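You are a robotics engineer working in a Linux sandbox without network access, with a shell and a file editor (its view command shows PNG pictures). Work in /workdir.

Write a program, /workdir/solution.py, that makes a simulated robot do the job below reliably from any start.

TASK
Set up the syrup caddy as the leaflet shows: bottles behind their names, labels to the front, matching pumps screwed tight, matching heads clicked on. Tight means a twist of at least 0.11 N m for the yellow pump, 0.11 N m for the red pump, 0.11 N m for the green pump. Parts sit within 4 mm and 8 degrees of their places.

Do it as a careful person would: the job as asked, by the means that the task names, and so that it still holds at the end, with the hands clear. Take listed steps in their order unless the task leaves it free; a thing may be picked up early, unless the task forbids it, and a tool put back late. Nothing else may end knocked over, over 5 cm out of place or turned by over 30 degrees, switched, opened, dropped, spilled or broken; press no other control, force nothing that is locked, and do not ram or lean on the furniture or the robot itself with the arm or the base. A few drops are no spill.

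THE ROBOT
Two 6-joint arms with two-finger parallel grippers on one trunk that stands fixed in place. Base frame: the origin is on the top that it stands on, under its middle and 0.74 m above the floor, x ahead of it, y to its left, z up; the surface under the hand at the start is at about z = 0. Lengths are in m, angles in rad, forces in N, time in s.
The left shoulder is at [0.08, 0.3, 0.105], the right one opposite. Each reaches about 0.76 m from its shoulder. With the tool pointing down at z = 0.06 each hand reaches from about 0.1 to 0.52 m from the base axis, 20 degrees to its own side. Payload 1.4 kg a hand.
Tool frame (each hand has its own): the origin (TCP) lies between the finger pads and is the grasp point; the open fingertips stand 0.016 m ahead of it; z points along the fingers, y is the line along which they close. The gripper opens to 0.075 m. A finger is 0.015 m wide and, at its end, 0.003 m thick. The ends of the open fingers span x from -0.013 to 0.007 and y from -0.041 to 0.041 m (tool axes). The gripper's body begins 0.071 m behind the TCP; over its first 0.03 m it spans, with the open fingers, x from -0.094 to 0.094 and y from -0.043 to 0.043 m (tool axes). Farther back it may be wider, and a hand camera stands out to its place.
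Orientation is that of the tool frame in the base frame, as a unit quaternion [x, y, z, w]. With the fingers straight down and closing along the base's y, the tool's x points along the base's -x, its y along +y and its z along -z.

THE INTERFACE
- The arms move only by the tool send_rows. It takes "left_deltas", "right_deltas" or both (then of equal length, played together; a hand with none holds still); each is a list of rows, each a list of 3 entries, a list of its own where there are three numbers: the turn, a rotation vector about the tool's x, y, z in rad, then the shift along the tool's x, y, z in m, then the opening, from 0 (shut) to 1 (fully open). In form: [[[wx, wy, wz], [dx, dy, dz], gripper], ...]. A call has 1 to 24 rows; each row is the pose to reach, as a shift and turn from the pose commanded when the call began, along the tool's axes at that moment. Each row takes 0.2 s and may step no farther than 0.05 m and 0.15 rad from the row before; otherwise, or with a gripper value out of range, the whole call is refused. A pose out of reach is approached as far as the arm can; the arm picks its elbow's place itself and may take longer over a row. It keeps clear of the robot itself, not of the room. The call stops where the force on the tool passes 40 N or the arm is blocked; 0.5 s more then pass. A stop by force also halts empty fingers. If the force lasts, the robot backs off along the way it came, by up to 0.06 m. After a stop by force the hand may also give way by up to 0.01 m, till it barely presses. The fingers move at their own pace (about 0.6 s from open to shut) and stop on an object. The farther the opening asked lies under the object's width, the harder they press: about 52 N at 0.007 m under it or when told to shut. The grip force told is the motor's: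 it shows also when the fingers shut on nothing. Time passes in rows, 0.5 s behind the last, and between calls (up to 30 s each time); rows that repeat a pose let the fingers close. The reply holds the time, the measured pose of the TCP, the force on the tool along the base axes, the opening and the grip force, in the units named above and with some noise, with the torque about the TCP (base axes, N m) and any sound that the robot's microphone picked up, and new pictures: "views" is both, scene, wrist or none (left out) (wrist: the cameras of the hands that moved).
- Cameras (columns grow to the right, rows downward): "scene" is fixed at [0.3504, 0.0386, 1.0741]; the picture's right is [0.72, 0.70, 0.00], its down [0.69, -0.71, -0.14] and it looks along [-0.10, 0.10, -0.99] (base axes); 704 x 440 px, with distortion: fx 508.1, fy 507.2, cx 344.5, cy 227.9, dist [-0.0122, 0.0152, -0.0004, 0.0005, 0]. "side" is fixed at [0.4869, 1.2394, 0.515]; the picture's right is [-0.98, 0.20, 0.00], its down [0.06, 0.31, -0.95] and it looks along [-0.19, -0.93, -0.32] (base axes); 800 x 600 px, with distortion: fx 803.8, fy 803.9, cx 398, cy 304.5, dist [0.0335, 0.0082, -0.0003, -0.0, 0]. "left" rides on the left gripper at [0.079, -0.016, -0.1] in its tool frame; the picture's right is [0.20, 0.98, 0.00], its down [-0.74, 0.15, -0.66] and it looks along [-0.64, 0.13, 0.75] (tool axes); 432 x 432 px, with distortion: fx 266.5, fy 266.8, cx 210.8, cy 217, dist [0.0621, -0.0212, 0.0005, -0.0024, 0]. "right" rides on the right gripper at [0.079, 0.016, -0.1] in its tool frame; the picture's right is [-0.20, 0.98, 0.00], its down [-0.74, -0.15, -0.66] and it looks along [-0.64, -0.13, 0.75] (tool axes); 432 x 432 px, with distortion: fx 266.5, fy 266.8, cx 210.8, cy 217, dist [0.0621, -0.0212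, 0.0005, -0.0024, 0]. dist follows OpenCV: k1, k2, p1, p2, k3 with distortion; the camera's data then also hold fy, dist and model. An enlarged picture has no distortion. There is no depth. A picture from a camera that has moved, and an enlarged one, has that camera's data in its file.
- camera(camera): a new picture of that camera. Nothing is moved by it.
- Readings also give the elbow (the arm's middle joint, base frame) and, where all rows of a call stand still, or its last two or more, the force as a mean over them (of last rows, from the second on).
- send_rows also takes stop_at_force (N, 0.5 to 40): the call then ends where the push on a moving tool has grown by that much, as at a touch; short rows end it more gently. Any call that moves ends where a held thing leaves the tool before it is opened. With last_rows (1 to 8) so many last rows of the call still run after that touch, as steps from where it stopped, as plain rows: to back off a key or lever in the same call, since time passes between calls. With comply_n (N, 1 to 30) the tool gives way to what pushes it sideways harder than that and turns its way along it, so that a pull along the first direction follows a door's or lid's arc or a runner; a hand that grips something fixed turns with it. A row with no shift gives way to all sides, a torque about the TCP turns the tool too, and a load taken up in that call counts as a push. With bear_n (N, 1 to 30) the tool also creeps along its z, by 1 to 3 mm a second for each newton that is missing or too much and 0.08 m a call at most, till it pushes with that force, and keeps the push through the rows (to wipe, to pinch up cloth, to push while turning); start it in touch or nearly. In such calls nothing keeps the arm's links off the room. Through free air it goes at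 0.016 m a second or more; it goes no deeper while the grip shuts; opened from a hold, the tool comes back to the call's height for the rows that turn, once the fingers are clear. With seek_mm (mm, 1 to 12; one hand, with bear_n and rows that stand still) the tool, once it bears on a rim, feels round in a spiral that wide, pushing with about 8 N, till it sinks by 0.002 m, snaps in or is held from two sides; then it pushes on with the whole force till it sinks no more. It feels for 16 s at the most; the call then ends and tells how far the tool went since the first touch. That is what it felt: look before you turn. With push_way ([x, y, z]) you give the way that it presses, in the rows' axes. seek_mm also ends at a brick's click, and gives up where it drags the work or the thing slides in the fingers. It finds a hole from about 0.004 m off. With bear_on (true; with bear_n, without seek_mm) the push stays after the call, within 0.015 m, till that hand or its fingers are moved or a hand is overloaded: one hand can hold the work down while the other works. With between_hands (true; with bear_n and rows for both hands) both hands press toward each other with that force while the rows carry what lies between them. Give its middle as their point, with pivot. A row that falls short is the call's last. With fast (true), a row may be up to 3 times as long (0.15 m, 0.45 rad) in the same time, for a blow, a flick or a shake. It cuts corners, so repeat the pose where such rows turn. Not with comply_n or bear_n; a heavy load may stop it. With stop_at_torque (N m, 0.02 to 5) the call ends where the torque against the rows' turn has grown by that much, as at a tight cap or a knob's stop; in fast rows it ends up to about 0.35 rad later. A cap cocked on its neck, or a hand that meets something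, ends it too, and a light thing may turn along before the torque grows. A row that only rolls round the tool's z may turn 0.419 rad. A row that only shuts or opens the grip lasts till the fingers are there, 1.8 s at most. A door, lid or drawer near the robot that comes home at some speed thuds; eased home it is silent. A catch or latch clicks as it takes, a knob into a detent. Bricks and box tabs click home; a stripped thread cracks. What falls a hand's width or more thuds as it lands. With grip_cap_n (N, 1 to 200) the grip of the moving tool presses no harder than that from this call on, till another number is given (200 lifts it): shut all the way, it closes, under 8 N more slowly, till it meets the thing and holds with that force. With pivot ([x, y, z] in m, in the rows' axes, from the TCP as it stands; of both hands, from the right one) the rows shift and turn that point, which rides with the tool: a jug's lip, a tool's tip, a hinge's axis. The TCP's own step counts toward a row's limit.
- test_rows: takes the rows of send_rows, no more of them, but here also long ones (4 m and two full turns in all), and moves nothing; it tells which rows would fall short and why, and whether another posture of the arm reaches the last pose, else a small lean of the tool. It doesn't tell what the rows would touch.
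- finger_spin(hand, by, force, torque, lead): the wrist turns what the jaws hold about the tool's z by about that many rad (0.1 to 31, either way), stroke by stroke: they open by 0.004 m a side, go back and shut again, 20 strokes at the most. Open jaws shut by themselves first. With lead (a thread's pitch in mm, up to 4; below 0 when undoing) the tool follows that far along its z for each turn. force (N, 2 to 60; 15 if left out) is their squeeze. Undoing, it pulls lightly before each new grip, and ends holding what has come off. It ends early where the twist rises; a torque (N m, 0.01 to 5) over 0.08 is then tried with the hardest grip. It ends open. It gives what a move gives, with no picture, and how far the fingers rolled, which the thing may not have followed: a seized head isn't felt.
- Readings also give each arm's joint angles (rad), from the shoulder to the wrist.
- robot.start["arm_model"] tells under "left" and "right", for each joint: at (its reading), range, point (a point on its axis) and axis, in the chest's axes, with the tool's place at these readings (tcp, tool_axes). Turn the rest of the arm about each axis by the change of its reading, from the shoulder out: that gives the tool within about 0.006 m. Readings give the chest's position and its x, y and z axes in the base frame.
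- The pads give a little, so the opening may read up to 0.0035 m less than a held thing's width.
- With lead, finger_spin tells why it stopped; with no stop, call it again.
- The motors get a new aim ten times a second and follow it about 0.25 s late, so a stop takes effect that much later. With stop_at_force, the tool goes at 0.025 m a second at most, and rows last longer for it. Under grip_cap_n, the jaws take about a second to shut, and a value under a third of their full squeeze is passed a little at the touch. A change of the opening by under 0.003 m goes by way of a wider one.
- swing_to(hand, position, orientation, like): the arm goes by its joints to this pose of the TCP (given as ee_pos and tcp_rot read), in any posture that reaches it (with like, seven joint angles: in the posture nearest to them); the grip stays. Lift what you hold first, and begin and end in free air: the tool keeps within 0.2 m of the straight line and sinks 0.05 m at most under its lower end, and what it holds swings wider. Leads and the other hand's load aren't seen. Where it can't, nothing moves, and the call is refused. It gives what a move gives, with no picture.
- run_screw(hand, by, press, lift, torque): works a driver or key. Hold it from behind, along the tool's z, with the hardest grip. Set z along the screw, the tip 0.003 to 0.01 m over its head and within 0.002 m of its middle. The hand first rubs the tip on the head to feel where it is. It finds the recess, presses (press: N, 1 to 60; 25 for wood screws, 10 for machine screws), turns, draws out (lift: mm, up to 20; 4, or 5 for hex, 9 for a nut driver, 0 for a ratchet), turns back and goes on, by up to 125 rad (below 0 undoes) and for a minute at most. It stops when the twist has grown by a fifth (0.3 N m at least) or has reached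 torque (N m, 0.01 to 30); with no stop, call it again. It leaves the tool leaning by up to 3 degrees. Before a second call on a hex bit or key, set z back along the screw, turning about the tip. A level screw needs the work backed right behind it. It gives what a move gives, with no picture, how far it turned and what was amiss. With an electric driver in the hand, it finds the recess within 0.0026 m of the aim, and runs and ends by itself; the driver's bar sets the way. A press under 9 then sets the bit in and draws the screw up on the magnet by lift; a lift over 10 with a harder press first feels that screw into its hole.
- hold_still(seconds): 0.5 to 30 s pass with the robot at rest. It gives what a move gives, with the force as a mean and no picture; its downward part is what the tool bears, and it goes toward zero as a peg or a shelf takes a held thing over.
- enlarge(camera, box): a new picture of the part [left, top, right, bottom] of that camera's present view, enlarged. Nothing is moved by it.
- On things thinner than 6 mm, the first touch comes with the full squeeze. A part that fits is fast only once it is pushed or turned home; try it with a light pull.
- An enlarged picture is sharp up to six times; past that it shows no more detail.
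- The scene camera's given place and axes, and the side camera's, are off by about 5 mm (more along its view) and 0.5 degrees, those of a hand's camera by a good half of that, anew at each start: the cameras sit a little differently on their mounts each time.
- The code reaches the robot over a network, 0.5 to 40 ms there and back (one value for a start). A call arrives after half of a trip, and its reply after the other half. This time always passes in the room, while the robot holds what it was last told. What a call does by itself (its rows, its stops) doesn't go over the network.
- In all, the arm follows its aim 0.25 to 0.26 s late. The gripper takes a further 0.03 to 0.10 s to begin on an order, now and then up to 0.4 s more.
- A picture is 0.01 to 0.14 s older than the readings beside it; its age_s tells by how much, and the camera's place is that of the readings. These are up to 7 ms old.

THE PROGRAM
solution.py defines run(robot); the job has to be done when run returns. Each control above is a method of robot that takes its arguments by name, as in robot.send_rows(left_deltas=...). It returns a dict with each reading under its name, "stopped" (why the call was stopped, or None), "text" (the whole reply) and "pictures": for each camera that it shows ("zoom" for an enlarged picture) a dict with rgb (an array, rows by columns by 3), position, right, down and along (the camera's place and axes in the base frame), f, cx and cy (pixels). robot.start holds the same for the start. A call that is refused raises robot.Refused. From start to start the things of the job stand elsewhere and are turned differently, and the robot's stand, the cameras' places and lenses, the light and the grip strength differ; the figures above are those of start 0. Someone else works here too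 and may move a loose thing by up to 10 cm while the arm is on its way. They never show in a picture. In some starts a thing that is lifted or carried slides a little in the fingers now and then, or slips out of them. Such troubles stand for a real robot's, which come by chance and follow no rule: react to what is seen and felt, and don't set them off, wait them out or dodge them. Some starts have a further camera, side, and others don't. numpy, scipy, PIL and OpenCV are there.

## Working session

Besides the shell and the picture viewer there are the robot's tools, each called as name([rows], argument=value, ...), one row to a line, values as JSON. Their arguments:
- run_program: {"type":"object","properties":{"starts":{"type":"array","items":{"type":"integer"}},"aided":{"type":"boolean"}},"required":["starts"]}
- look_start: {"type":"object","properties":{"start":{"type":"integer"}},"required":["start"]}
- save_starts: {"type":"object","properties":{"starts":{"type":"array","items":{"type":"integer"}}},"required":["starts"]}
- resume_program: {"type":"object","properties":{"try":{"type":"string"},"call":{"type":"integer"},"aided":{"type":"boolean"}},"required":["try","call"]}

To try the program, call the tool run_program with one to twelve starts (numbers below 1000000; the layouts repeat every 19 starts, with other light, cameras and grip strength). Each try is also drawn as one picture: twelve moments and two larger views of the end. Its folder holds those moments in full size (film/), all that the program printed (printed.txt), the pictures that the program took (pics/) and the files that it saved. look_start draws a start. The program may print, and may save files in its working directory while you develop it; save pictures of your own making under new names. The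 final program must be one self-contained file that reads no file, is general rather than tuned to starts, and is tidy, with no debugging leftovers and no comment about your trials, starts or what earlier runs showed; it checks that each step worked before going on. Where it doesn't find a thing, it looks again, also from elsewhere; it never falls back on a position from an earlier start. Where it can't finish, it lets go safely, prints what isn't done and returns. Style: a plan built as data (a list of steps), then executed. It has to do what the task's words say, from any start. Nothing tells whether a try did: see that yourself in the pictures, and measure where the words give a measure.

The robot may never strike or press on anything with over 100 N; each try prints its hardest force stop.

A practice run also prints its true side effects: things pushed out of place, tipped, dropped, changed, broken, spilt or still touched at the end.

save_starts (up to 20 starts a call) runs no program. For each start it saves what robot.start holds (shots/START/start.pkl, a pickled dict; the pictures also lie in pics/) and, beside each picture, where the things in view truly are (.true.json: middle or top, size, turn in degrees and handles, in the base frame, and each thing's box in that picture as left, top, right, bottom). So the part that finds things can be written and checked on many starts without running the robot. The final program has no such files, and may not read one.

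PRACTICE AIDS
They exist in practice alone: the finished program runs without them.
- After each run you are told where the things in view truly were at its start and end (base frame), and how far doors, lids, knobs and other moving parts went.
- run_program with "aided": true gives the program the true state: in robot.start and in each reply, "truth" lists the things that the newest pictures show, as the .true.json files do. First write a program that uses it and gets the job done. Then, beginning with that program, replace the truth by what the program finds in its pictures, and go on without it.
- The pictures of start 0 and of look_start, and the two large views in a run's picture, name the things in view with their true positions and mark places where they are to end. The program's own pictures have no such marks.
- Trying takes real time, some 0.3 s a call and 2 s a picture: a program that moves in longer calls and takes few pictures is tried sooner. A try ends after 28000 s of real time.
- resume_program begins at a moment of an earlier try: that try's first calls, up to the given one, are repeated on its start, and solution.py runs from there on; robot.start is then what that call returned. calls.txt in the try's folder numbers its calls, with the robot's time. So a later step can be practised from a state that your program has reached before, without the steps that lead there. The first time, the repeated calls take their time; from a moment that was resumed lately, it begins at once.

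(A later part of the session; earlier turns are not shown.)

```bash
cd /workdir/dev; wc -l src/*.py; ls; cat src/00_head.py src/10_geom.py src/15_belief.py src/20_shapes.py
```

```text
    11 src/00_head.py
    90 src/10_geom.py
    79 src/15_belief.py
   214 src/20_shapes.py
   309 src/30_vision.py
    55 src/35_reading.py
   238 src/40_arm.py
   166 src/50_paths.py
   267 src/60_world.py
   140 src/65_survey.py
   121 src/70_grasps.py
   442 src/80_job.py
    51 src/90_plan.py
  2183 total
build.py
calls.py
data.py
e.py
e1.py
ed.py
f1.py
f2.py
f3.py
f4.py
faces.py
fs.py
harness.py
k0.py
kin.py
lay.py
lib.py
log.py
m.png
m0.png
m1.png
mont.py
o.pkl
p1.py
p2.py
p3.py
p4.py
p5.py
p6.py
p7.py
p8.py
pr.py
pr2.py
r1.py
r2.py
r3.py
r4.py
r51.py
r52.py
rect.py
replay.py
sc0.png
sc1.png
sc2.png
sc3.png
sd0.png
sd1.png
sd2.png
src
sum.py
sum2.py
t.py
t2.py
t3.py
t4.py
tq.py
util.py
vis0.py
x1.py
x2.py
x3.py
x4.py
x5.py
import copy
from collections import Counter, namedtuple
from itertools import islice, permutations, product

import cv2
import numpy as np
from numpy.linalg import inv, norm
from scipy.linalg import block_diag
from scipy.spatial import ConvexHull
from scipy.spatial.transform import Rotation


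# ---------------------------------------------------------------- poses

DEG = np.pi / 180
MM = 0.001
UP = np.array([0.0, 0.0, 1.0])


def rot(axis, angle):
    """Rotation matrices about a coordinate axis (0, 1 or 2)."""
    angle = np.asarray(angle, float)
    i, j = (axis + 1) % 3, (axis + 2) % 3
    R = np.zeros(angle.shape + (3, 3))
    R[..., axis, axis] = 1
    R[..., i, i] = R[..., j, j] = np.cos(angle)
    R[..., j, i] = np.sin(angle)
    R[..., i, j] = -np.sin(angle)
    return R


def pose(R=np.eye(3), p=(0, 0, 0)):
    T = np.zeros(np.broadcast_shapes(np.shape(R)[:-2], np.shape(p)[:-1]) + (4, 4))
    T[..., :3, :3], T[..., :3, 3], T[..., 3, 3] = R, p, 1
    return T


def shift(*xyz):
    return pose(p=np.ravel(xyz))


def upright(p, yaw):
    return pose(rot(2, yaw), p)


def raised(T, height):
    return pose(p=np.multiply.outer(height, UP)) @ T


def yaw_of(T):
    return np.arctan2(T[1, 0] - T[0, 1], T[0, 0] + T[1, 1])


def level(T):
    return upright(T[:3, 3], yaw_of(T))


def lean_of(T):
    return np.arccos(np.clip(T[2, 2], -1, 1))


def wrap(angle, period=2 * np.pi):
    return (angle + period / 2) % period - period / 2


def unit(v):
    return v / np.maximum(norm(v, axis=-1, keepdims=True), 1e-12)


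def place(T, points):
    """Points carried by one pose or by a stack of poses."""
    return points @ np.swapaxes(T[..., :3, :3], -1, -2) + T[..., None, :3, 3]


def nudge(T, twist):
    """T shifted by twist[:3] and turned about its own origin by twist[3:], in outer axes."""
    return pose(Rotation.from_rotvec(twist[..., 3:]).as_matrix() @ T[:3, :3], T[:3, 3] + twist[..., :3])


def twist(A, B):
    """The nudge that takes A to B."""
    return np.r_[B[:3, 3] - A[:3, 3], Rotation.from_matrix(B[:3, :3] @ A[:3, :3].T).as_rotvec()]


def between(A, B, step=0.02, turn=0.1):
    """Evenly spaced poses after A, up to B."""
    way = twist(A, B)
    count = int(max(norm(way[:3]) / step, norm(way[3:]) / turn)) + 1
    return nudge(A, np.arange(1, count + 1)[:, None] / count * way)


def lever(arm):
    """How a nudge about one point shows at another that lies so far from it."""
    L = np.eye(6)
    L[:3, 3:] = np.cross(np.eye(3), arm).T
    return L


def spread(xy, z, lean, yaw):
    """Covariance of a nudge, from deviations in mm and degrees."""
    return np.diag(np.r_[np.array([xy, xy, z]) * MM, np.array([lean, lean, yaw]) * DEG] ** 2)


# ---------------------------------------------------------------- what is known, and how surely

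class Body:
    """A frame that rides on its parent, or else stands in the room."""

    def __init__(self, local=None, parent=None):
        self.local, self.parent = local, parent

    @property
    def at(self):
        return self.local if self.parent is None else self.parent.at @ self.local

    def rides_on(self, other):
        return self.parent is not None and (self.parent is other or self.parent.rides_on(other))

    def effect(self):
        """How this body's own errors nudge it, in the room's axes."""
        return np.kron(np.eye(2), np.eye(3) if self.parent is None else self.parent.at[:3, :3])

    def correct(self, error):
        self.local = nudge(self.local, error)


class Belief:
    """One Gaussian over the errors of all bodies: things, cameras and the arms' joints."""

    def __init__(self):
        self.rows, self.P = {}, np.zeros((0, 0))

    def reset(self, body, covariance):
        if body not in self.rows:
            self.rows[body] = np.arange(len(covariance)) + len(self.P)
            self.P = np.pad(self.P, (0, len(covariance)))
        self.fade(self.rows[body], 0.0, covariance)

    def fade(self, rows, kept, covariance):
        self.P[rows] *= kept
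        self.P[:, rows] *= kept
        self.P[np.ix_(rows, rows)] += covariance

    def loosen(self, body, covariance):
        self.fade(self.rows[body], 1.0, covariance)

    def put(self, body, parent, local, covariance):
        body.parent, body.local = parent, local
        self.reset(body, covariance)

    def effects(self, bodies):
        H = np.zeros((len(bodies), 6, len(self.P)))
        for rows, body in zip(H, bodies):
            origin, link = body.at[:3, 3], body
            while link is not None:
                rows[:, self.rows[link]] = lever(origin - link.at[:3, 3]) @ link.effect()
                link = link.parent
        return H.reshape(-1, len(self.P))

    def doubt(self, bodies):
        H = self.effects(bodies)
        return H @ self.P @ H.T + 1e-10 * np.eye(len(H))

    def turn(self, camera, angle, point):
        """Shift the estimates so that a camera sees the point as if it were turned by that rotation vector."""
        ray = point - camera.at[:3, 3]
        seen = np.c_[np.cross(np.eye(3), ray) / (ray @ ray), np.eye(3)]
        doubt = self.doubt([camera])
        self.learn([camera], doubt @ seen.T @ np.linalg.solve(seen @ doubt @ seen.T, angle))

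    def learn(self, bodies, nudges, covariance=None):
        """Take over that these bodies are really nudged so, with that covariance left."""
        H, before = self.effects(bodies), self.doubt(bodies)
        gain = np.linalg.solve(before, H @ self.P).T
        if covariance is not None:
            self.P -= gain @ (before - covariance) @ gain.T
            self.P = (self.P + self.P.T) / 2
        errors = gain @ nudges
        for body, rows in self.rows.items():
            body.correct(errors[rows])


# ---------------------------------------------------------------- shapes of the things

PAINTS = ('yellow', 'red', 'green', 'dark', 'white', 'any')
COLOURS = PAINTS[:3]
OWN = 'own'


class Solid:
    """The convex hull of some points (mm), swollen by a radius. Without a paint it only hides and blocks."""

    def __init__(self, points, paint=None, radius=0.0, trust=1.0, foot=None, turned=False):
        points = np.asarray(points, float) * MM
        self.centre, self.half = (points.max(0) + points.min(0)) / 2, np.ptp(points, axis=0) / 2 + radius * MM
        self.corner = self.half[0] if turned else radius * MM
        hull = ConvexHull(points)
        self.points = points[hull.vertices]
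        self.planes = np.unique(hull.equations.round(6), axis=0) - [0, 0, 0, radius * MM]
        self.paint, self.radius, self.trust = paint, radius * MM, trust
        self.foot = -np.inf if foot is None else foot * MM
        self.middle = self.points.mean(0)
        self.reach = norm(self.points - self.middle, axis=1).max() + self.radius

    def rim(self, eye):
        """Starts and ends of the pieces of the silhouette from that eye."""
        ahead = unit(self.middle - eye)
        across = unit(np.cross(ahead, [0.31, 0.57, 0.76]))
        rays = self.points - eye
        flat = rays @ np.c_[across, np.cross(ahead, across)] / np.maximum(rays @ ahead, 1e-3)[:, None]
        order = cv2.convexHull((flat * 1000).astype(np.float32), returnPoints=False).ravel()
        return self.points[order], self.points[np.roll(order, -1)]

    def distance(self, points):
        """Signed distance to the upright box or cylinder around this solid."""
        out = abs(points - self.centre) - self.half
        x, y = out[:, 0] + self.corner, out[:, 1] + self.corner
        side = np.hypot(np.maximum(x, 0), np.maximum(y, 0)) + np.minimum(np.maximum(x, y), 0) - self.corner
        return np.hypot(np.maximum(side, 0), np.maximum(out[:, 2], 0)) + np.minimum(np.maximum(side, out[:, 2]), 0)

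    def hides(self, eye, points, margin):
        """Whether the sight line from the eye to each point passes through this solid."""
        height = self.planes[:, :3] @ eye + self.planes[:, 3] - margin
        slope = (points - eye) @ self.planes[:, :3].T
        cut = -height / np.where(abs(slope) < 1e-12, 1e-12, slope)
        enter = np.where(slope < 0, cut, 0).max(1)
        leave = np.where(slope >= 0, cut, 1).min(1)
        return (enter < leave) & (enter < 1)


def block(x, y, z, paint=None, radius=0.0, **more):
    corners = [(a, b, c) for a in (x[0] + radius, x[1] - radius) for b in (y[0] + radius, y[1] - radius)
               for c in (z[0] + radius, z[1] - radius)]
    return Solid(corners, paint, radius, **more)


def lathe(profile, paint=None, radius=0.0, sides=32, **more):
    """A round solid from (radius, height) pairs."""
    turn = np.arange(sides) * 2 * np.pi / sides
    rings = [np.c_[r * np.cos(turn), r * np.sin(turn), np.full(sides, z)] for r, z in profile]
    return Solid(np.vstack(rings), paint, radius, turned=True, **more)


class Frame:
    """A closed line (mm) on a face, anticlockwise as seen from outside: a label, a plate or a pocket's rim."""

    def __init__(self, corners, paint, trust=1.0, least=0.15):
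        self.points = np.asarray(corners, float) * MM
        self.middle = self.points.mean(0)
        self.facing = unit(np.cross(self.points[1] - self.points[0], self.points[2] - self.points[1]))
        self.paint, self.trust, self.least, self.radius, self.foot = paint, trust, least, 0.0, -np.inf

    def rim(self, eye):
        seen = len(self.points) if unit(eye - self.middle) @ self.facing > self.least else 0
        return self.points[:seen], np.roll(self.points, -1, 0)[:seen]


def plate(x, y, z, paint, **more):
    return Frame([(x[0], y, z[0]), (x[1], y, z[0]), (x[1], y, z[1]), (x[0], y, z[1])], paint, **more)


def patch(x, y, z, paint, **more):
    return Frame([(x[0], y[0], z), (x[1], y[0], z), (x[1], y[1], z), (x[0], y[1], z)], paint, **more)


def ring(r, z, paint, **more):
    turn = np.arange(32) * np.pi / 16
    return Frame(np.c_[r * np.cos(turn), r * np.sin(turn), np.full(32, z)], paint, **more)


# Every thing has z up and its front (names, label, spout) toward -y.
SLOT_PITCH = 0.09
SLOT_FLOOR = 0.009
CADDY_HEIGHT = 0.036
BOTTLE_HEIGHT = 0.124
COLLAR_HEIGHT = 0.020
TUBE_LENGTH = 0.092
PUMP_LOOSE = 0.116
PUMP_TIGHT = 0.110
HEAD_SEAT = 0.0355
HEAD_HEIGHT = 0.021
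STAND_HEIGHT = 0.112
STAND_PITCH = 0.062
LEAFLET_LEAN = 30 * DEG

SHAPES = {
    'caddy': [block((-135, 135), (-40, 40), (0, 36), 'dark', 1.5, foot=5)]
    + [patch((x - 27.2, x + 27.2), (-27.2, 27.2), 35.8, 'any', trust=0.3) for x in (-90, 0, 90)]
    + [plate((x - 36, x + 36), -40.3, (9.6, 32), 'any', trust=0.5, least=0.25) for x in (-90, 0, 90)],
    'bottle': [block((-24.6, 24.6), (-24.6, 24.6), (0.3, 90), OWN, 6.0, trust=0.5),
               lathe([(22, 90), (14, 106)]), lathe([(13, 106), (13, 124)], 'any', trust=0.3),
               ring(16.5, 109.7, 'any', trust=0.5), ring(13, 124, 'any', trust=0.5), ring(10.5, 124, 'any', trust=0.5),
               Frame([(-21, -24.7, 85), (21, -24.7, 85), (24.7, -21, 85), (24.7, 21, 85), (21, 24.7, 85),
                      (-21, 24.7, 85), (-24.7, 21, 85), (-24.7, -21, 85)], OWN, trust=0.5, least=0.85)],
    'pump': [lathe([(17.3, 0), (17.3, 18.5), (15.8, 20)], OWN),
             lathe([(8.5, 20), (8.5, 35.5)], 'any', trust=0.5),
             lathe([(4.5, 35.5), (4.5, 44), (3, 46)], 'any', trust=0.5),
             lathe([(8.5, 0), (8.5, -12), (2.75, -24)]),
             lathe([(2.75, -24), (2.75, -89), (1.8, -92)], 'any', sides=16)],
    'head': [lathe([(11.9, 0), (11.9, 19), (10.3, 20.8)], OWN),
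             block((-3.8, 3.8), (-35.9, -8), (12.3, 19.2), OWN, 1.5)],
    'stand': [block((-100, 100), (-25, 25), (109, 112), 'any'), block((-100, 100), (-40, 40), (0, 3), 'any'),
              block((-100, -97), (-25, 25), (3, 109), 'any'), block((97, 100), (-25, 25), (3, 109), 'any')],
    'leaflet': [block((-210, 210), (0, 3), (0, 305), 'white')],
    'wall': [block((-1500, 1500), (215, 400), (0, 900))],
    'foot': [lathe([(42, 0), (42, 140)]), block((-40, 40), (-100, 100), (0, 6))],
    'post': [lathe([(50, 0), (50, 105)]), lathe([(34, 105), (34, 150)])],
    'pole': [lathe([(24, 0), (24, 900)], sides=12)],
    'upper arm': [block((-38, 38), (-45, 45), (-35, 300))],
    'forearm': [block((-35, 280), (-40, 40), (-35, 95))],
    'wrist': [block((-35, 102), (-36, 36), (-38, 38)), block((-35, 50), (-40, 40), (30, 108))],
    'hand': [block((-94, 10), (-62, 62), (-88, -50)), block((-76, -12), (-32, 32), (-170, -85)),
             block((-50, 8), (-52, 52), (-50, 16)), block((-15, 105), (-36, 36), (-132, -85))],
}


class Thing(Body):
    """A body with the shape of some kind of thing, in some colour."""

    def __init__(self, kind, colour=None, local=None, parts=None):
        super().__init__(local)
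        self.kind, self.colour = kind, colour
        self.parts = SHAPES[kind] if parts is None else parts
        self.name, self.origin = f'{colour} {kind}' if colour else kind, None

    def moved(self, at):
        return Thing(self.kind, self.colour, at, self.parts)

    def solids(self):
        return [part for part in self.parts if isinstance(part, Solid)]

    def outline(self, eye, step, others=()):
        """Points on the edges seen from the eye, their outward normals, paints and trusts."""
        at = self.at
        local = place(inv(at), eye[None])[0]
        found = [np.zeros((0, 9))]
        for part in self.parts:
            if part.paint is None:
                continue
            starts, ends = part.rim(local)
            if not len(starts):
                continue
            lengths = norm(ends - starts, axis=1)
            passed = np.cumsum(lengths)
            count = int(np.clip(passed[-1] / step, 12, 240))
            along = (np.arange(count) + 0.5) * passed[-1] / count
            k = np.searchsorted(passed, along)
            tangents = unit(ends - starts)[k]
            points = ends[k] - tangents * (passed[k] - along)[:, None]
            normals = unit(np.cross(tangents, points - local))
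            normals *= np.sign(((points - part.middle) * normals).sum(1))[:, None]
            points = points + part.radius * normals
            seen = points[:, 2] > part.foot
            paints = np.full(count, PAINTS.index(self.colour if part.paint == OWN else part.paint))
            trusts = np.full(count, part.trust)
            for solid in self.solids():
                if solid is not part and solid.paint is not None:
                    seen &= ~solid.hides(local, points + 0.0012 * unit(local - points), 0.0)
                    if solid.paint == part.paint == OWN:
                        same = solid.hides(local, local + 2 * (points - local), 0.0005)
                        paints[same], trusts[same] = PAINTS.index('any'), 0.1 * part.trust
            found.append(np.c_[points, normals, paints, trusts, np.full(count, self.parts.index(part))][seen])
        rows = np.vstack(found)
        points, normals = place(at, rows[:, :3]), rows[:, 3:6] @ at[:3, :3].T
        seen = ~hidden(eye, points, others)
        return points[seen], normals[seen], rows[seen, 6].astype(int), rows[seen, 7], rows[seen, 8].astype(int)


def fingers(opening):
    """The fingers and their rails as the hand's camera sees them."""
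    tip = [(-6.2, 0, 16), (-6.2, 2, 16), (6, 0, 16), (6, 2.8, 16), (-40.3, 1, -25), (-40.3, 3, -25), (6.4, 1, -25),
           (6.4, 10, -25), (4.4, 10, -25)]
    root = [(-34, 1, -18), (-34, 5, -18), (6.4, 1, -18), (6.4, 9, -18), (-70, 2, -55), (-70, 12, -55), (9, 2, -55),
            (9, 24, -55)]
    parts = [block((-94, 12), (-70, 70), (-85, -53))]
    for side in (-1, 1):
        tip_at, root_at = ((np.array(points) + [0, opening / MM / 2, 0]) * [1, side, 1] for points in (tip, root))
        parts += [Solid(tip_at, 'dark', foot=-16), Solid(root_at)]
    return parts


def hidden(eye, points, things, margin=0.001):
    """Whether any of the things stands between the eye and each point."""
    covered = np.zeros(len(points), bool)
    rays = unit(points - eye)
    for thing in things:
        at = thing.at
        back = inv(at)
        local_eye, local_points = place(back, eye[None])[0], place(back, points)
        for solid in thing.solids():
            near = norm(np.cross(rays, place(at, solid.middle[None])[0] - eye), axis=1) < solid.reach + margin
            if near.any():
                covered[near] |= solid.hides(local_eye, local_points[near], margin)
    return covered
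```

```bash
cd /workdir/dev; cat src/40_arm.py src/50_paths.py
```

```text
# ---------------------------------------------------------------- the arms

SHOULDERS = {'left': (0.06, 0.3, 0.105), 'right': (0.06, -0.3, 0.105)}
JOINT_AXES = (2, 1, 1, 1, 0, 2)
JOINT_PLACES = ((0, 0, 0), (0.02, 0, 0), (0, 0, 0.264), (0.245, 0, 0.06), (0, 0, -0.074), (0, 0, 0))
JOINT_ZEROS = np.array([0, 0, 90, 90, 0, 0]) * DEG
LOWEST = np.array([-2.58, -1.535, 0.035, -1.535, -1.535, -2.059])
HIGHEST = np.array([2.58, 2.059, 3.054, 1.535, 1.535, 2.059])
TOOL = pose(np.diag([-1.0, 1.0, -1.0]), (-0.044, 0, -0.1663))
FULL_OPENING = 0.075
STICKING = np.array([0.18, 0.55, 0.45, 0.22, 0.32, 0.18]) * DEG
SAGGING = np.array([0.15, 0.4, 0.4, 0.3, 0.3, 0.15]) * DEG
STIFFNESS = np.array([80, 80, 80, 10, 10, 10.0])
JOINT_OFFSETS = np.array([0.6, 0.8, 0.8, 3.0, 3.0, 3.5]) * DEG
JOINT_PLAY = np.array([0.15, 0.15, 0.15, 0.25, 0.25, 0.25]) * DEG


def link_frames(shoulder, q):
    """The frames of the six links and of the tool, for one posture or many."""
    frames = [shoulder]
    for joint, (axis, at) in enumerate(zip(JOINT_AXES, JOINT_PLACES)):
        frames.append(frames[-1] @ pose(rot(axis, q[..., joint] - JOINT_ZEROS[joint]), at))
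    return frames[1:] + [frames[-1] @ TOOL]


def solve_joints(shoulder, tool):
    """The posture with the elbow up that puts the tool there; not a number where it is too far."""
    wrist = inv(shoulder) @ tool @ inv(TOOL)
    x, y, z = np.moveaxis(wrist[..., :3, 3], -1, 0)
    heading = np.arctan2(y, x)
    R = rot(2, -heading) @ wrist[..., :3, :3]
    pitch = np.arctan2(R[..., 0, 2], R[..., 2, 2])
    out, up = np.hypot(x, y) - 0.02 + 0.074 * np.sin(pitch), z + 0.074 * np.cos(pitch)
    upper, fore = 0.264, np.hypot(0.245, 0.06)
    cosine = (out ** 2 + up ** 2 - upper ** 2 - fore ** 2) / (2 * upper * fore)
    bend = np.where(abs(cosine) < 0.97, np.arccos(np.clip(cosine, -1, 1)), np.nan)
    lift = np.arctan2(out, up) - np.arctan2(fore * np.sin(bend), upper + fore * np.cos(bend))
    elbow = bend + np.arctan2(0.06, 0.245)
    return np.stack([heading, lift, elbow, pitch + np.pi - lift - elbow, np.arcsin(np.clip(-R[..., 1, 2], -1, 1)),
                     np.arctan2(R[..., 1, 0], R[..., 1, 1])], -1)


def slack(q):
    """How far a posture keeps from the joints' ends."""
    return np.nan_to_num(np.minimum(q - LOWEST, HIGHEST - q).min(-1), nan=-1.0)


def tool_pose(p, yaw, tilt):
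    """Fingers down, closing level and across the heading yaw, and tilted forward along it."""
    return pose(rot(2, yaw) @ rot(1, -np.asarray(tilt)) @ TOOL[:3, :3], p)


class Trouble(Exception):
    """A step can't go on as planned."""


class Lead:
    """How far each motor's aim has to lie beyond its joint: a sag that drifts, and friction along the way it turns."""

    def __init__(self):
        self.parts, self.way = np.c_[np.zeros(6), STICKING], np.zeros(6)
        self.P = np.c_[SAGGING, 0.3 * STICKING][:, :, None] ** 2 * np.eye(2)

    def ahead(self, step):
        self.way = np.where(abs(step) > 0.0005, np.sign(step), self.way)
        self.P[:, 0, 0] += SAGGING ** 2 * norm(step)
        return self.parts[:, 0] + self.parts[:, 1] * self.way

    def load(self):
        self.P[:, 0, 0] += (2 * SAGGING) ** 2

    def learn(self, lead):
        H = np.c_[np.ones(6), self.way]
        PH = np.einsum('jab,jb->ja', self.P, H)
        gain = PH / ((PH * H).sum(1) + (0.12 * STICKING) ** 2 + (1 - abs(self.way)) * STICKING ** 2)[:, None]
        self.parts += gain * (lead - (self.parts * H).sum(1))[:, None]
        self.parts = np.clip(self.parts, np.c_[np.full(6, -0.05), 0.3 * STICKING], np.c_[np.full(6, 0.05), 2.5 * STICKING])
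        self.P -= gain[:, :, None] * PH[:, None]
        self.P += np.c_[0.1 * SAGGING, 0.04 * STICKING][:, :, None] ** 2 * np.eye(2)


class Arm(Body):
    """One arm. As a body it is the true tool frame: the joint readings plus the errors learnt from pictures."""

    def __init__(self, robot, hand, belief):
        self.robot, self.hand, self.belief = robot, hand, belief
        self.home, self.side = shift(SHOULDERS[hand]), 1 if hand == 'left' else -1
        self.parent, self.errors, self.q = Body(self.home), np.zeros(12), None
        self.lead, self.asked, self.gap, self.heard, self.parked = Lead(), FULL_OPENING, None, '', False
        self.camera, self.fingers = Body(), Thing('fingers', parts=[])
        self.foot = Thing('foot', local=shift(self.home[:3, 3] * [1, 1, 0]))
        belief.reset(self.parent, spread(6, 4, 0.5, 0.3))
        belief.reset(self, np.eye(12))
        self.read(robot.start)
        self.forget_errors()
        self.aim = self.nominal(self.q)
        belief.put(self.camera, self, inv(self.aim) @ View(robot.start['pictures'][hand]).told, spread(2.5, 2.5, 0.35, 0.35))
        belief.put(self.fingers, self, np.eye(4), spread(0.2, 0.2, 0.3, 0.3))

    def forget_errors(self):
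        self.belief.reset(self, np.diag(np.r_[JOINT_OFFSETS, JOINT_PLAY] ** 2))
        self.correct(-self.errors)

    def frames(self, q):
        return link_frames(self.parent.at, q + self.errors[:6] + self.errors[6:])

    def joints(self, tool):
        return solve_joints(self.parent.at, tool) - self.errors[:6] - self.errors[6:]

    def eased(self, tools):
        """Postures for these poses, with the fingers tipped outward as far as the wrist needs it."""
        x, y, _ = (tools[:, :3, 3] - self.home[:3, 3]).T
        heading = rot(2, np.arctan2(y, x))[:, None]
        tipped = heading @ rot(1, -np.arange(0, 45) * DEG) @ np.swapaxes(heading, -1, -2) @ tools[:, None, :3, :3]
        q = self.joints(pose(tipped, tools[:, None, :3, 3]))
        return q[np.arange(len(q)), (slack(q) > 0.03).argmax(1)]

    def nominal(self, q):
        return link_frames(self.home, q)[-1]

    def jacobian(self, q):
        *links, tool = self.frames(q)
        axes = np.array([frame[:3, axis] for frame, axis in zip(links, JOINT_AXES)])
        return np.c_[np.cross(axes, [tool[:3, 3] - frame[:3, 3] for frame in links]), axes].T

    def effect(self):
        return np.tile(self.jacobian(self.q), 2)

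    def correct(self, error):
        self.errors = self.errors + error
        self.local = link_frames(np.eye(4), self.q + self.errors[:6] + self.errors[6:])[-1]

    def links(self, q=None):
        frames = self.frames(self.q if q is None else q)
        return [Thing(kind, local=frames[k]) for kind, k in (('upper arm', 1), ('forearm', 2), ('wrist', 3), ('hand', 6))]

    def read(self, reply):
        """Take over the readings of a reply."""
        a = reply[f'{self.hand}_joint angles']
        q = np.array([-self.side * a[0], a[1], a[3], a[4], self.side * (a[5] - np.pi / 2), self.side * a[6]])
        finer = solve_joints(self.home, pose(self.nominal(q)[:3, :3], reply[f'{self.hand}_ee_pos']))
        q = finer if abs(finer - q).max() < 0.02 else q
        if self.q is not None:
            kept = np.exp(-norm(q - self.q) / 0.8)
            self.errors[6:] *= kept
            self.belief.fade(self.belief.rows[self][6:], kept, np.diag((1 - kept ** 2) * JOINT_PLAY ** 2))
        self.q, self.reply = q, reply
        self.correct(0)
        if reply[f'{self.hand}_opening'] != self.gap:
            self.gap = reply[f'{self.hand}_opening']
            self.fingers.parts = fingers(self.gap)

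    def rows(self, aims):
        return [[Rotation.from_matrix(step[:3, :3]).as_rotvec().tolist(), step[:3, 3].tolist(),
                 float(np.clip(self.asked / FULL_OPENING, 0, 1))] for step in inv(self.aim) @ aims]

    def send(self, aims, **options):
        """One call with these motor poses as its rows."""
        self.trail = np.vstack([self.aim[None], aims])
        self.read(self.robot.send_rows(**{f'{self.hand}_deltas': self.rows(aims)}, **options))
        self.aim = self.nominal(self.q) if self.reply['stopped'] else aims[-1]
        self.heard += ' '.join(line for line in self.reply['text'].split('\n') if line.startswith('heard'))
        if 'out of reach' in self.reply['text']:
            self.trail = self.trail[:max(norm(self.trail[:, :3, 3] - self.nominal(self.q)[:3, 3], axis=1).argmin(), 1)]
            self.rest()
            raise Trouble(f'the {self.hand} arm fell short of a pose')
        return self.reply

    def allows(self, q):
        """Whether the robot would let the arm take this posture."""
        aims = self.nominal(q[None])
        return base_gap(aims[0]) > 0.03 or 'no clear posture' not in self.robot.test_rows(**{f'{self.hand}_deltas': self.rows(aims)})['text']

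    def call(self, name, **options):
        """One of the robot's own moves; afterwards the aim has to be set anew."""
        self.read(getattr(self.robot, name)(hand=self.hand, **options))
        return self.reply

    def rest(self):
        """Set the aim anew, near where the hand is, after a call that has left it unknown."""
        here = self.nominal(np.clip(self.q + self.lead.parts[:, 0], LOWEST + 0.01, HIGHEST - 0.01))
        self.lead.way = np.zeros(6)
        for aim in [here, *self.trail[::-1]]:
            try:
                self.call('swing_to', position=aim[:3, 3].tolist(), orientation=Rotation.from_matrix(aim[:3, :3]).as_quat().tolist())
            except self.robot.Refused:
                continue
            self.aim = aim
            return

    def grip(self, opening, **options):
        self.asked = opening
        self.lead.load()
        return self.send(self.aim[None], **options)

    def pace(self, path, step):
        """Postures along a path, a row's length apart, with a gentle start and end."""
        tools = self.nominal(path)
        turns = Rotation.from_matrix(tools[1:, :3, :3] @ np.swapaxes(tools[:-1, :3, :3], 1, 2)).magnitude()
        lengths = np.maximum(norm(np.diff(tools[:, :3, 3], axis=0), axis=1) / step, turns / min(0.11, 6 * step))
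        passed = np.r_[0, np.cumsum(np.maximum(lengths, abs(np.diff(path, axis=0)).max(1) / 0.16) + 1e-9)]
        count = int(passed[-1] + 2) if passed[-1] > 0.5 else 1
        speeds = np.minimum(1, np.minimum(np.arange(count) + 0.7, count - np.arange(count) - 0.3) / 1.2)
        marks = np.cumsum(speeds) / speeds.sum() * passed[-1]
        return np.stack([np.interp(marks, passed, path[:, joint]) for joint in range(6)], -1)

    def follow(self, path, step=0.03, free=True, **options):
        """Move through these postures, leading each joint by its sag and by its friction."""
        corners = np.vstack([self.q, path])
        if not np.isfinite(corners).all():
            raise Trouble(f'the {self.hand} arm does not reach that far')
        path = np.vstack([corners[:1]] + [np.linspace(a, b, int(abs(b - a).max() / 0.03) + 2)[1:]
                                          for a, b in zip(corners, corners[1:])])
        before, aims, self.heard, self.parked = self.q, [self.aim], '', False
        for q in self.pace(path, step):
            command, before = np.clip(q + self.lead.ahead(q - before), LOWEST + 0.002, HIGHEST - 0.002), q
            aims.extend(between(aims[-1], self.nominal(command), 0.048, 0.145))
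        aims = np.array(aims[1:] + aims[-1:] * 4)
        for first in range(0, len(aims), 24):
            if self.send(aims[first:first + 24], **options)['stopped']:
                raise Trouble(f'the {self.hand} arm was stopped: {self.reply["stopped"]}')
        if free:
            self.lead.learn(command - self.q)

    def straining(self, q, force):
        """The posture to ask for so that the tool, held at q, pushes straight down with this force."""
        return q - force * self.jacobian(q)[2] / STIFFNESS

    def settle(self, goal, within=0.0006, body=None):
        """Creep up on a pose of the tool, or of what it holds."""
        body = body or self
        for _ in range(4):
            miss = twist(body.at, goal)
            if max(norm(miss[:3]), 0.05 * norm(miss[3:])) < within:
                break
            self.follow(self.joints(goal @ inv(body.at) @ self.at)[None])


# ---------------------------------------------------------------- keeping clear, and finding paths

def beads(*lines):
    """Spheres (x, y, z, radius; mm) strung along lines, each given by its two ends and their number."""
    return np.vstack([np.linspace(a, b, count) for a, b, count in lines]) * MM


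FINGER_BEADS = beads(((5, 1.5, 14.5, 1.5), (2, 5, -22, 5), 6), ((-5, 1.5, 14.5, 1.5), (-35, 4, -22, 4), 6),
                     ((-1, 8, -32, 8), (-4, 13, -48, 13), 2), ((-42, 5, -32, 6), (-84, 10, -54, 9), 4),
                     ((-14, 4, -8, 4), (-32, 11, -46, 11), 3))
LINK_BEADS = {
    1: beads(((0, 0, 0.0, 46), (0, 0, 264, 46), 5)),
    2: beads(((40, 0, 60, 42), (245, 0, 60, 42), 5)),
    3: beads(((0, 0, 0, 42), (0, 0, -74, 38), 3), ((40, 0, -74, 36), (72, 0, -74, 37), 2)),
    6: beads(*[((x, -48, -71, 16), (x, 48, -71, 16), 5) for x in (-80, -55, -30, -4)],
             ((-44, 0, -112, 33), (-44, 0, -140, 33), 2), ((-80, 0, -100, 20), (-80, 0, -110, 20), 1),
             ((0, 0, -122, 14), (60, 0, -110, 20), 4)),
}
CAMERA_BEAD = beads(((0, 0, -8, 24), (0, 0, -8, 24), 1))
LOAD_BEADS = {
    'bottle': beads(*[((x, y, 8, 8), (x, y, 83, 8), 6) for x in (-17.5, 0, 17.5) for y in (-17.5, 0, 17.5) if x or y],
                    ((0, 0, 108, 17), (0, 0, 108, 17), 1)),
    'pump': beads(((0, 0, -89, 3), (0, 0, -26, 3), 10), ((0, 0, -15, 8), (0, 0, -7, 8), 2),
                  *[((x, y, 6, 6), (x, y, 14, 6), 2) for x, y in ((-11, 0), (11, 0), (0, -11), (0, 11))]),
    'head': beads(((0, 0, 11, 11), (0, 0, 11, 11), 1), ((0, -16, 16, 4), (0, -32, 16, 4), 3)),
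}
FAR = 0.05
FLATTEST = 100 * DEG


def base_gap(tools):
    """About how far the hand, at these motor poses, is from where the robot keeps it off the arms' bases."""
    off = abs(place(tools, np.array([[-0.018, 0, -0.077]])) - np.array(list(SHOULDERS.values())) * [1, 1, 0])
    return norm(np.maximum(off - [0, 0.021, 0.075], 0), axis=-1).min(-1) - 0.133


class Room:
    """What one arm, with its opening and its load, has to keep clear of; floor is a height that the hand stays above."""

    def __init__(self, arm, things, opening, load=None, hold=None, floor=0.0):
        self.arm, self.floor = arm, floor
        self.things = [(inv(thing.at), thing.solids()) for thing in things]
        jaw = FINGER_BEADS + [0, opening / 2, 0, 0]
        hand = [LINK_BEADS[6], jaw, jaw * [1, -1, 1, 1], self.carried(arm.camera.local, CAMERA_BEAD)]
        if load is not None:
            hand.append(self.carried(hold, LOAD_BEADS[load.kind]))
        self.beads = {**LINK_BEADS, 6: np.vstack(hand)}
        self.radii = np.concatenate([spheres[:, 3] for spheres in self.beads.values()])

    @staticmethod
    def carried(at, spheres):
        return np.c_[place(at, spheres[:, :3]), spheres[:, 3]]

    def clearance(self, q):
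        """The least gap, up to FAR, in each of these postures; below zero also where the joints can't do it."""
        gaps, able = np.full(len(q), -1.0), (slack(q) > 0) & (q[:, 1:4].sum(1) > FLATTEST)
        if not able.any():
            return gaps
        frames = self.arm.frames(q[able])
        centres = np.concatenate([place(frames[k], spheres[:, :3]) for k, spheres in self.beads.items()], 1)
        points, radii = centres.reshape(-1, 3), np.tile(self.radii, len(centres))
        hand = len(self.beads[6])
        free = points[:, 2] - radii
        free.reshape(len(centres), -1)[:, -hand:] -= self.floor
        for back, solids in self.things:
            local = place(back, points)
            for solid in solids:
                near = np.flatnonzero((abs(local - solid.centre) < solid.half + 0.046 + FAR).all(1))
                if len(near):
                    free[near] = np.minimum(free[near], solid.distance(local[near]) - radii[near])
        own = place(inv(frames[1]), centres[:, -hand:])
        own[..., 2] -= np.clip(own[..., 2], 0, 0.264)
        body = norm(own, axis=-1) - self.radii[-hand:] - 0.05
        overhead = place(inv(frames[0]), frames[4][:, None, :3, 3])[..., 0]
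        free = np.c_[free.reshape(len(centres), -1), 3 * body, 3 * (overhead - 0.035), base_gap(self.arm.nominal(q[able]))]
        gaps[able] = np.minimum(free.min(1), FAR)
        return gaps


def find_path(room, start, goal, postures, bounds, scale, margin, rounds, rises=()):
    """Postures along a clear way between two points of some space, or None.

    postures turns points into joint angles; scale turns their differences into metres, roughly.
    Where the straight way is blocked, each of the rises is tried at both ends, and then random ways.
    """
    ends = np.array([start, goal])
    given = np.maximum(room.clearance(postures(ends)), -0.02) - 0.001
    random = np.random.default_rng(0)

    def line(a, b):
        return np.linspace(a, b, int(norm((b - a) * scale) / 0.008) + 2)

    def clear(a, b):
        """The part of the line from a toward b that is clear."""
        points = line(a, b)
        needed = np.minimum((given + 0.3 * np.maximum(norm((points[:, None] - ends) * scale, axis=-1) - 0.01, 0)).min(1), margin)
        for first in range(0, len(points), 24):
            bad = np.flatnonzero(room.clearance(postures(points[first:first + 24])) < needed[first:first + 24])
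            if len(bad):
                return points[:first + bad[0]], False
        return points, True

    def grow(tree, toward):
        nearest = min(tree, key=lambda branch: norm((branch[-1] - toward) * scale))
        points, whole = clear(nearest[-1], toward)
        if len(points) > 2 or whole:
            tree.append(nearest + [points[-1] if whole else points[int(0.8 * (len(points) - 1))]])
        return whole

    trees = [[start]], [[goal]]
    met = grow(trees[0], goal) and grow(trees[1], goal)
    for rise in rises:
        met = met or grow(trees[0], start + rise) and grow(trees[1], goal + rise) and grow(trees[0], goal + rise)
    for turn in range(rounds):
        if met:
            break
        mine, other = trees[turn % 2], trees[1 - turn % 2]
        count, wild = len(mine), random.uniform(*bounds)
        grow(mine, ends[turn % 2] + (wild - ends[turn % 2]) * random.choice([0.15, 0.4, 1, 1]))
        met = len(mine) > count and grow(other, mine[-1][-1])
    if not met:
        return None
    way = trees[0][-1] + trees[1][-1][-2::-1]
    for _ in range(40 * (len(way) > 3)):
        points = np.vstack([line(a, b)[:-1] for a, b in zip(way, way[1:])] + [goal])
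        legs = np.concatenate([np.full(len(line(a, b)) - 1, k) for k, (a, b) in enumerate(zip(way, way[1:]))] + [[len(way) - 2]])
        i, j = np.sort(random.integers(0, len(points), 2))
        if legs[i] < legs[j] and clear(points[i], points[j])[1]:
            way = way[:legs[i] + 1] + [points[i], points[j]] + way[legs[j] + 1:]
    return postures(np.vstack([line(a, b) for a, b in zip(way, way[1:])]))


def joint_path(room, start, goal, margin, rounds=400):
    """A way from one posture to another."""
    low, high = np.minimum(start, goal), np.maximum(start, goal)
    bounds = (np.minimum(low, [low[0] - 0.4, -0.9, 0.7, 0.2, -0.3, low[5] - 0.5]),
              np.maximum(high, [high[0] + 0.4, 0.6, 1.9, 1.5, 0.3, high[5] + 0.5]))
    return find_path(room, start, goal, lambda q: q, bounds, np.array([0.35, 0.35, 0.35, 0.25, 0.17, 0.12]), margin, rounds)


def load_path(room, thing, hold, start, goal, margin, rounds=400):
    """A way for a held thing. A bottle stays upright; its points are heading, reach, height and twist."""
    arm, foot = room.arm, room.arm.home[:3, 3] * [1, 1, 0]
    ends = arm.joints(np.array([start, goal]) @ inv(hold))
    if slack(ends[1]) < 0 or np.isnan(ends).any():
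        return None
    if thing.kind != 'bottle':
        return joint_path(room, *ends, margin, rounds)

    def postures(points):
        heading, reach, height, turn = points.T
        spots = foot + np.c_[reach * np.cos(heading), reach * np.sin(heading), height]
        return arm.joints(upright(spots, heading + turn - across) @ inv(hold))

    def point(at):
        x, y, z = at[:3, 3] - foot
        return np.array([np.arctan2(y, x), np.hypot(x, y), z, wrap(yaw_of(at) + across - np.arctan2(y, x))])

    across = np.arctan2(-hold[1, 0], hold[1, 1])
    ends = np.array([point(start), point(goal)])
    low, high = ends.min(0), ends.max(0)
    bounds = [low[0] - 0.4, 0.14, low[2], -2.0], [high[0] + 0.4, high[1] + 0.06, 0.24, 2.0]
    rises = np.outer([0.03, 0.1, 0.14, 0.17], [0, 0, 1, 0])
    return find_path(room, *ends, postures, bounds, np.array([0.35, 1, 1, 0.12]), margin, rounds, rises)
```

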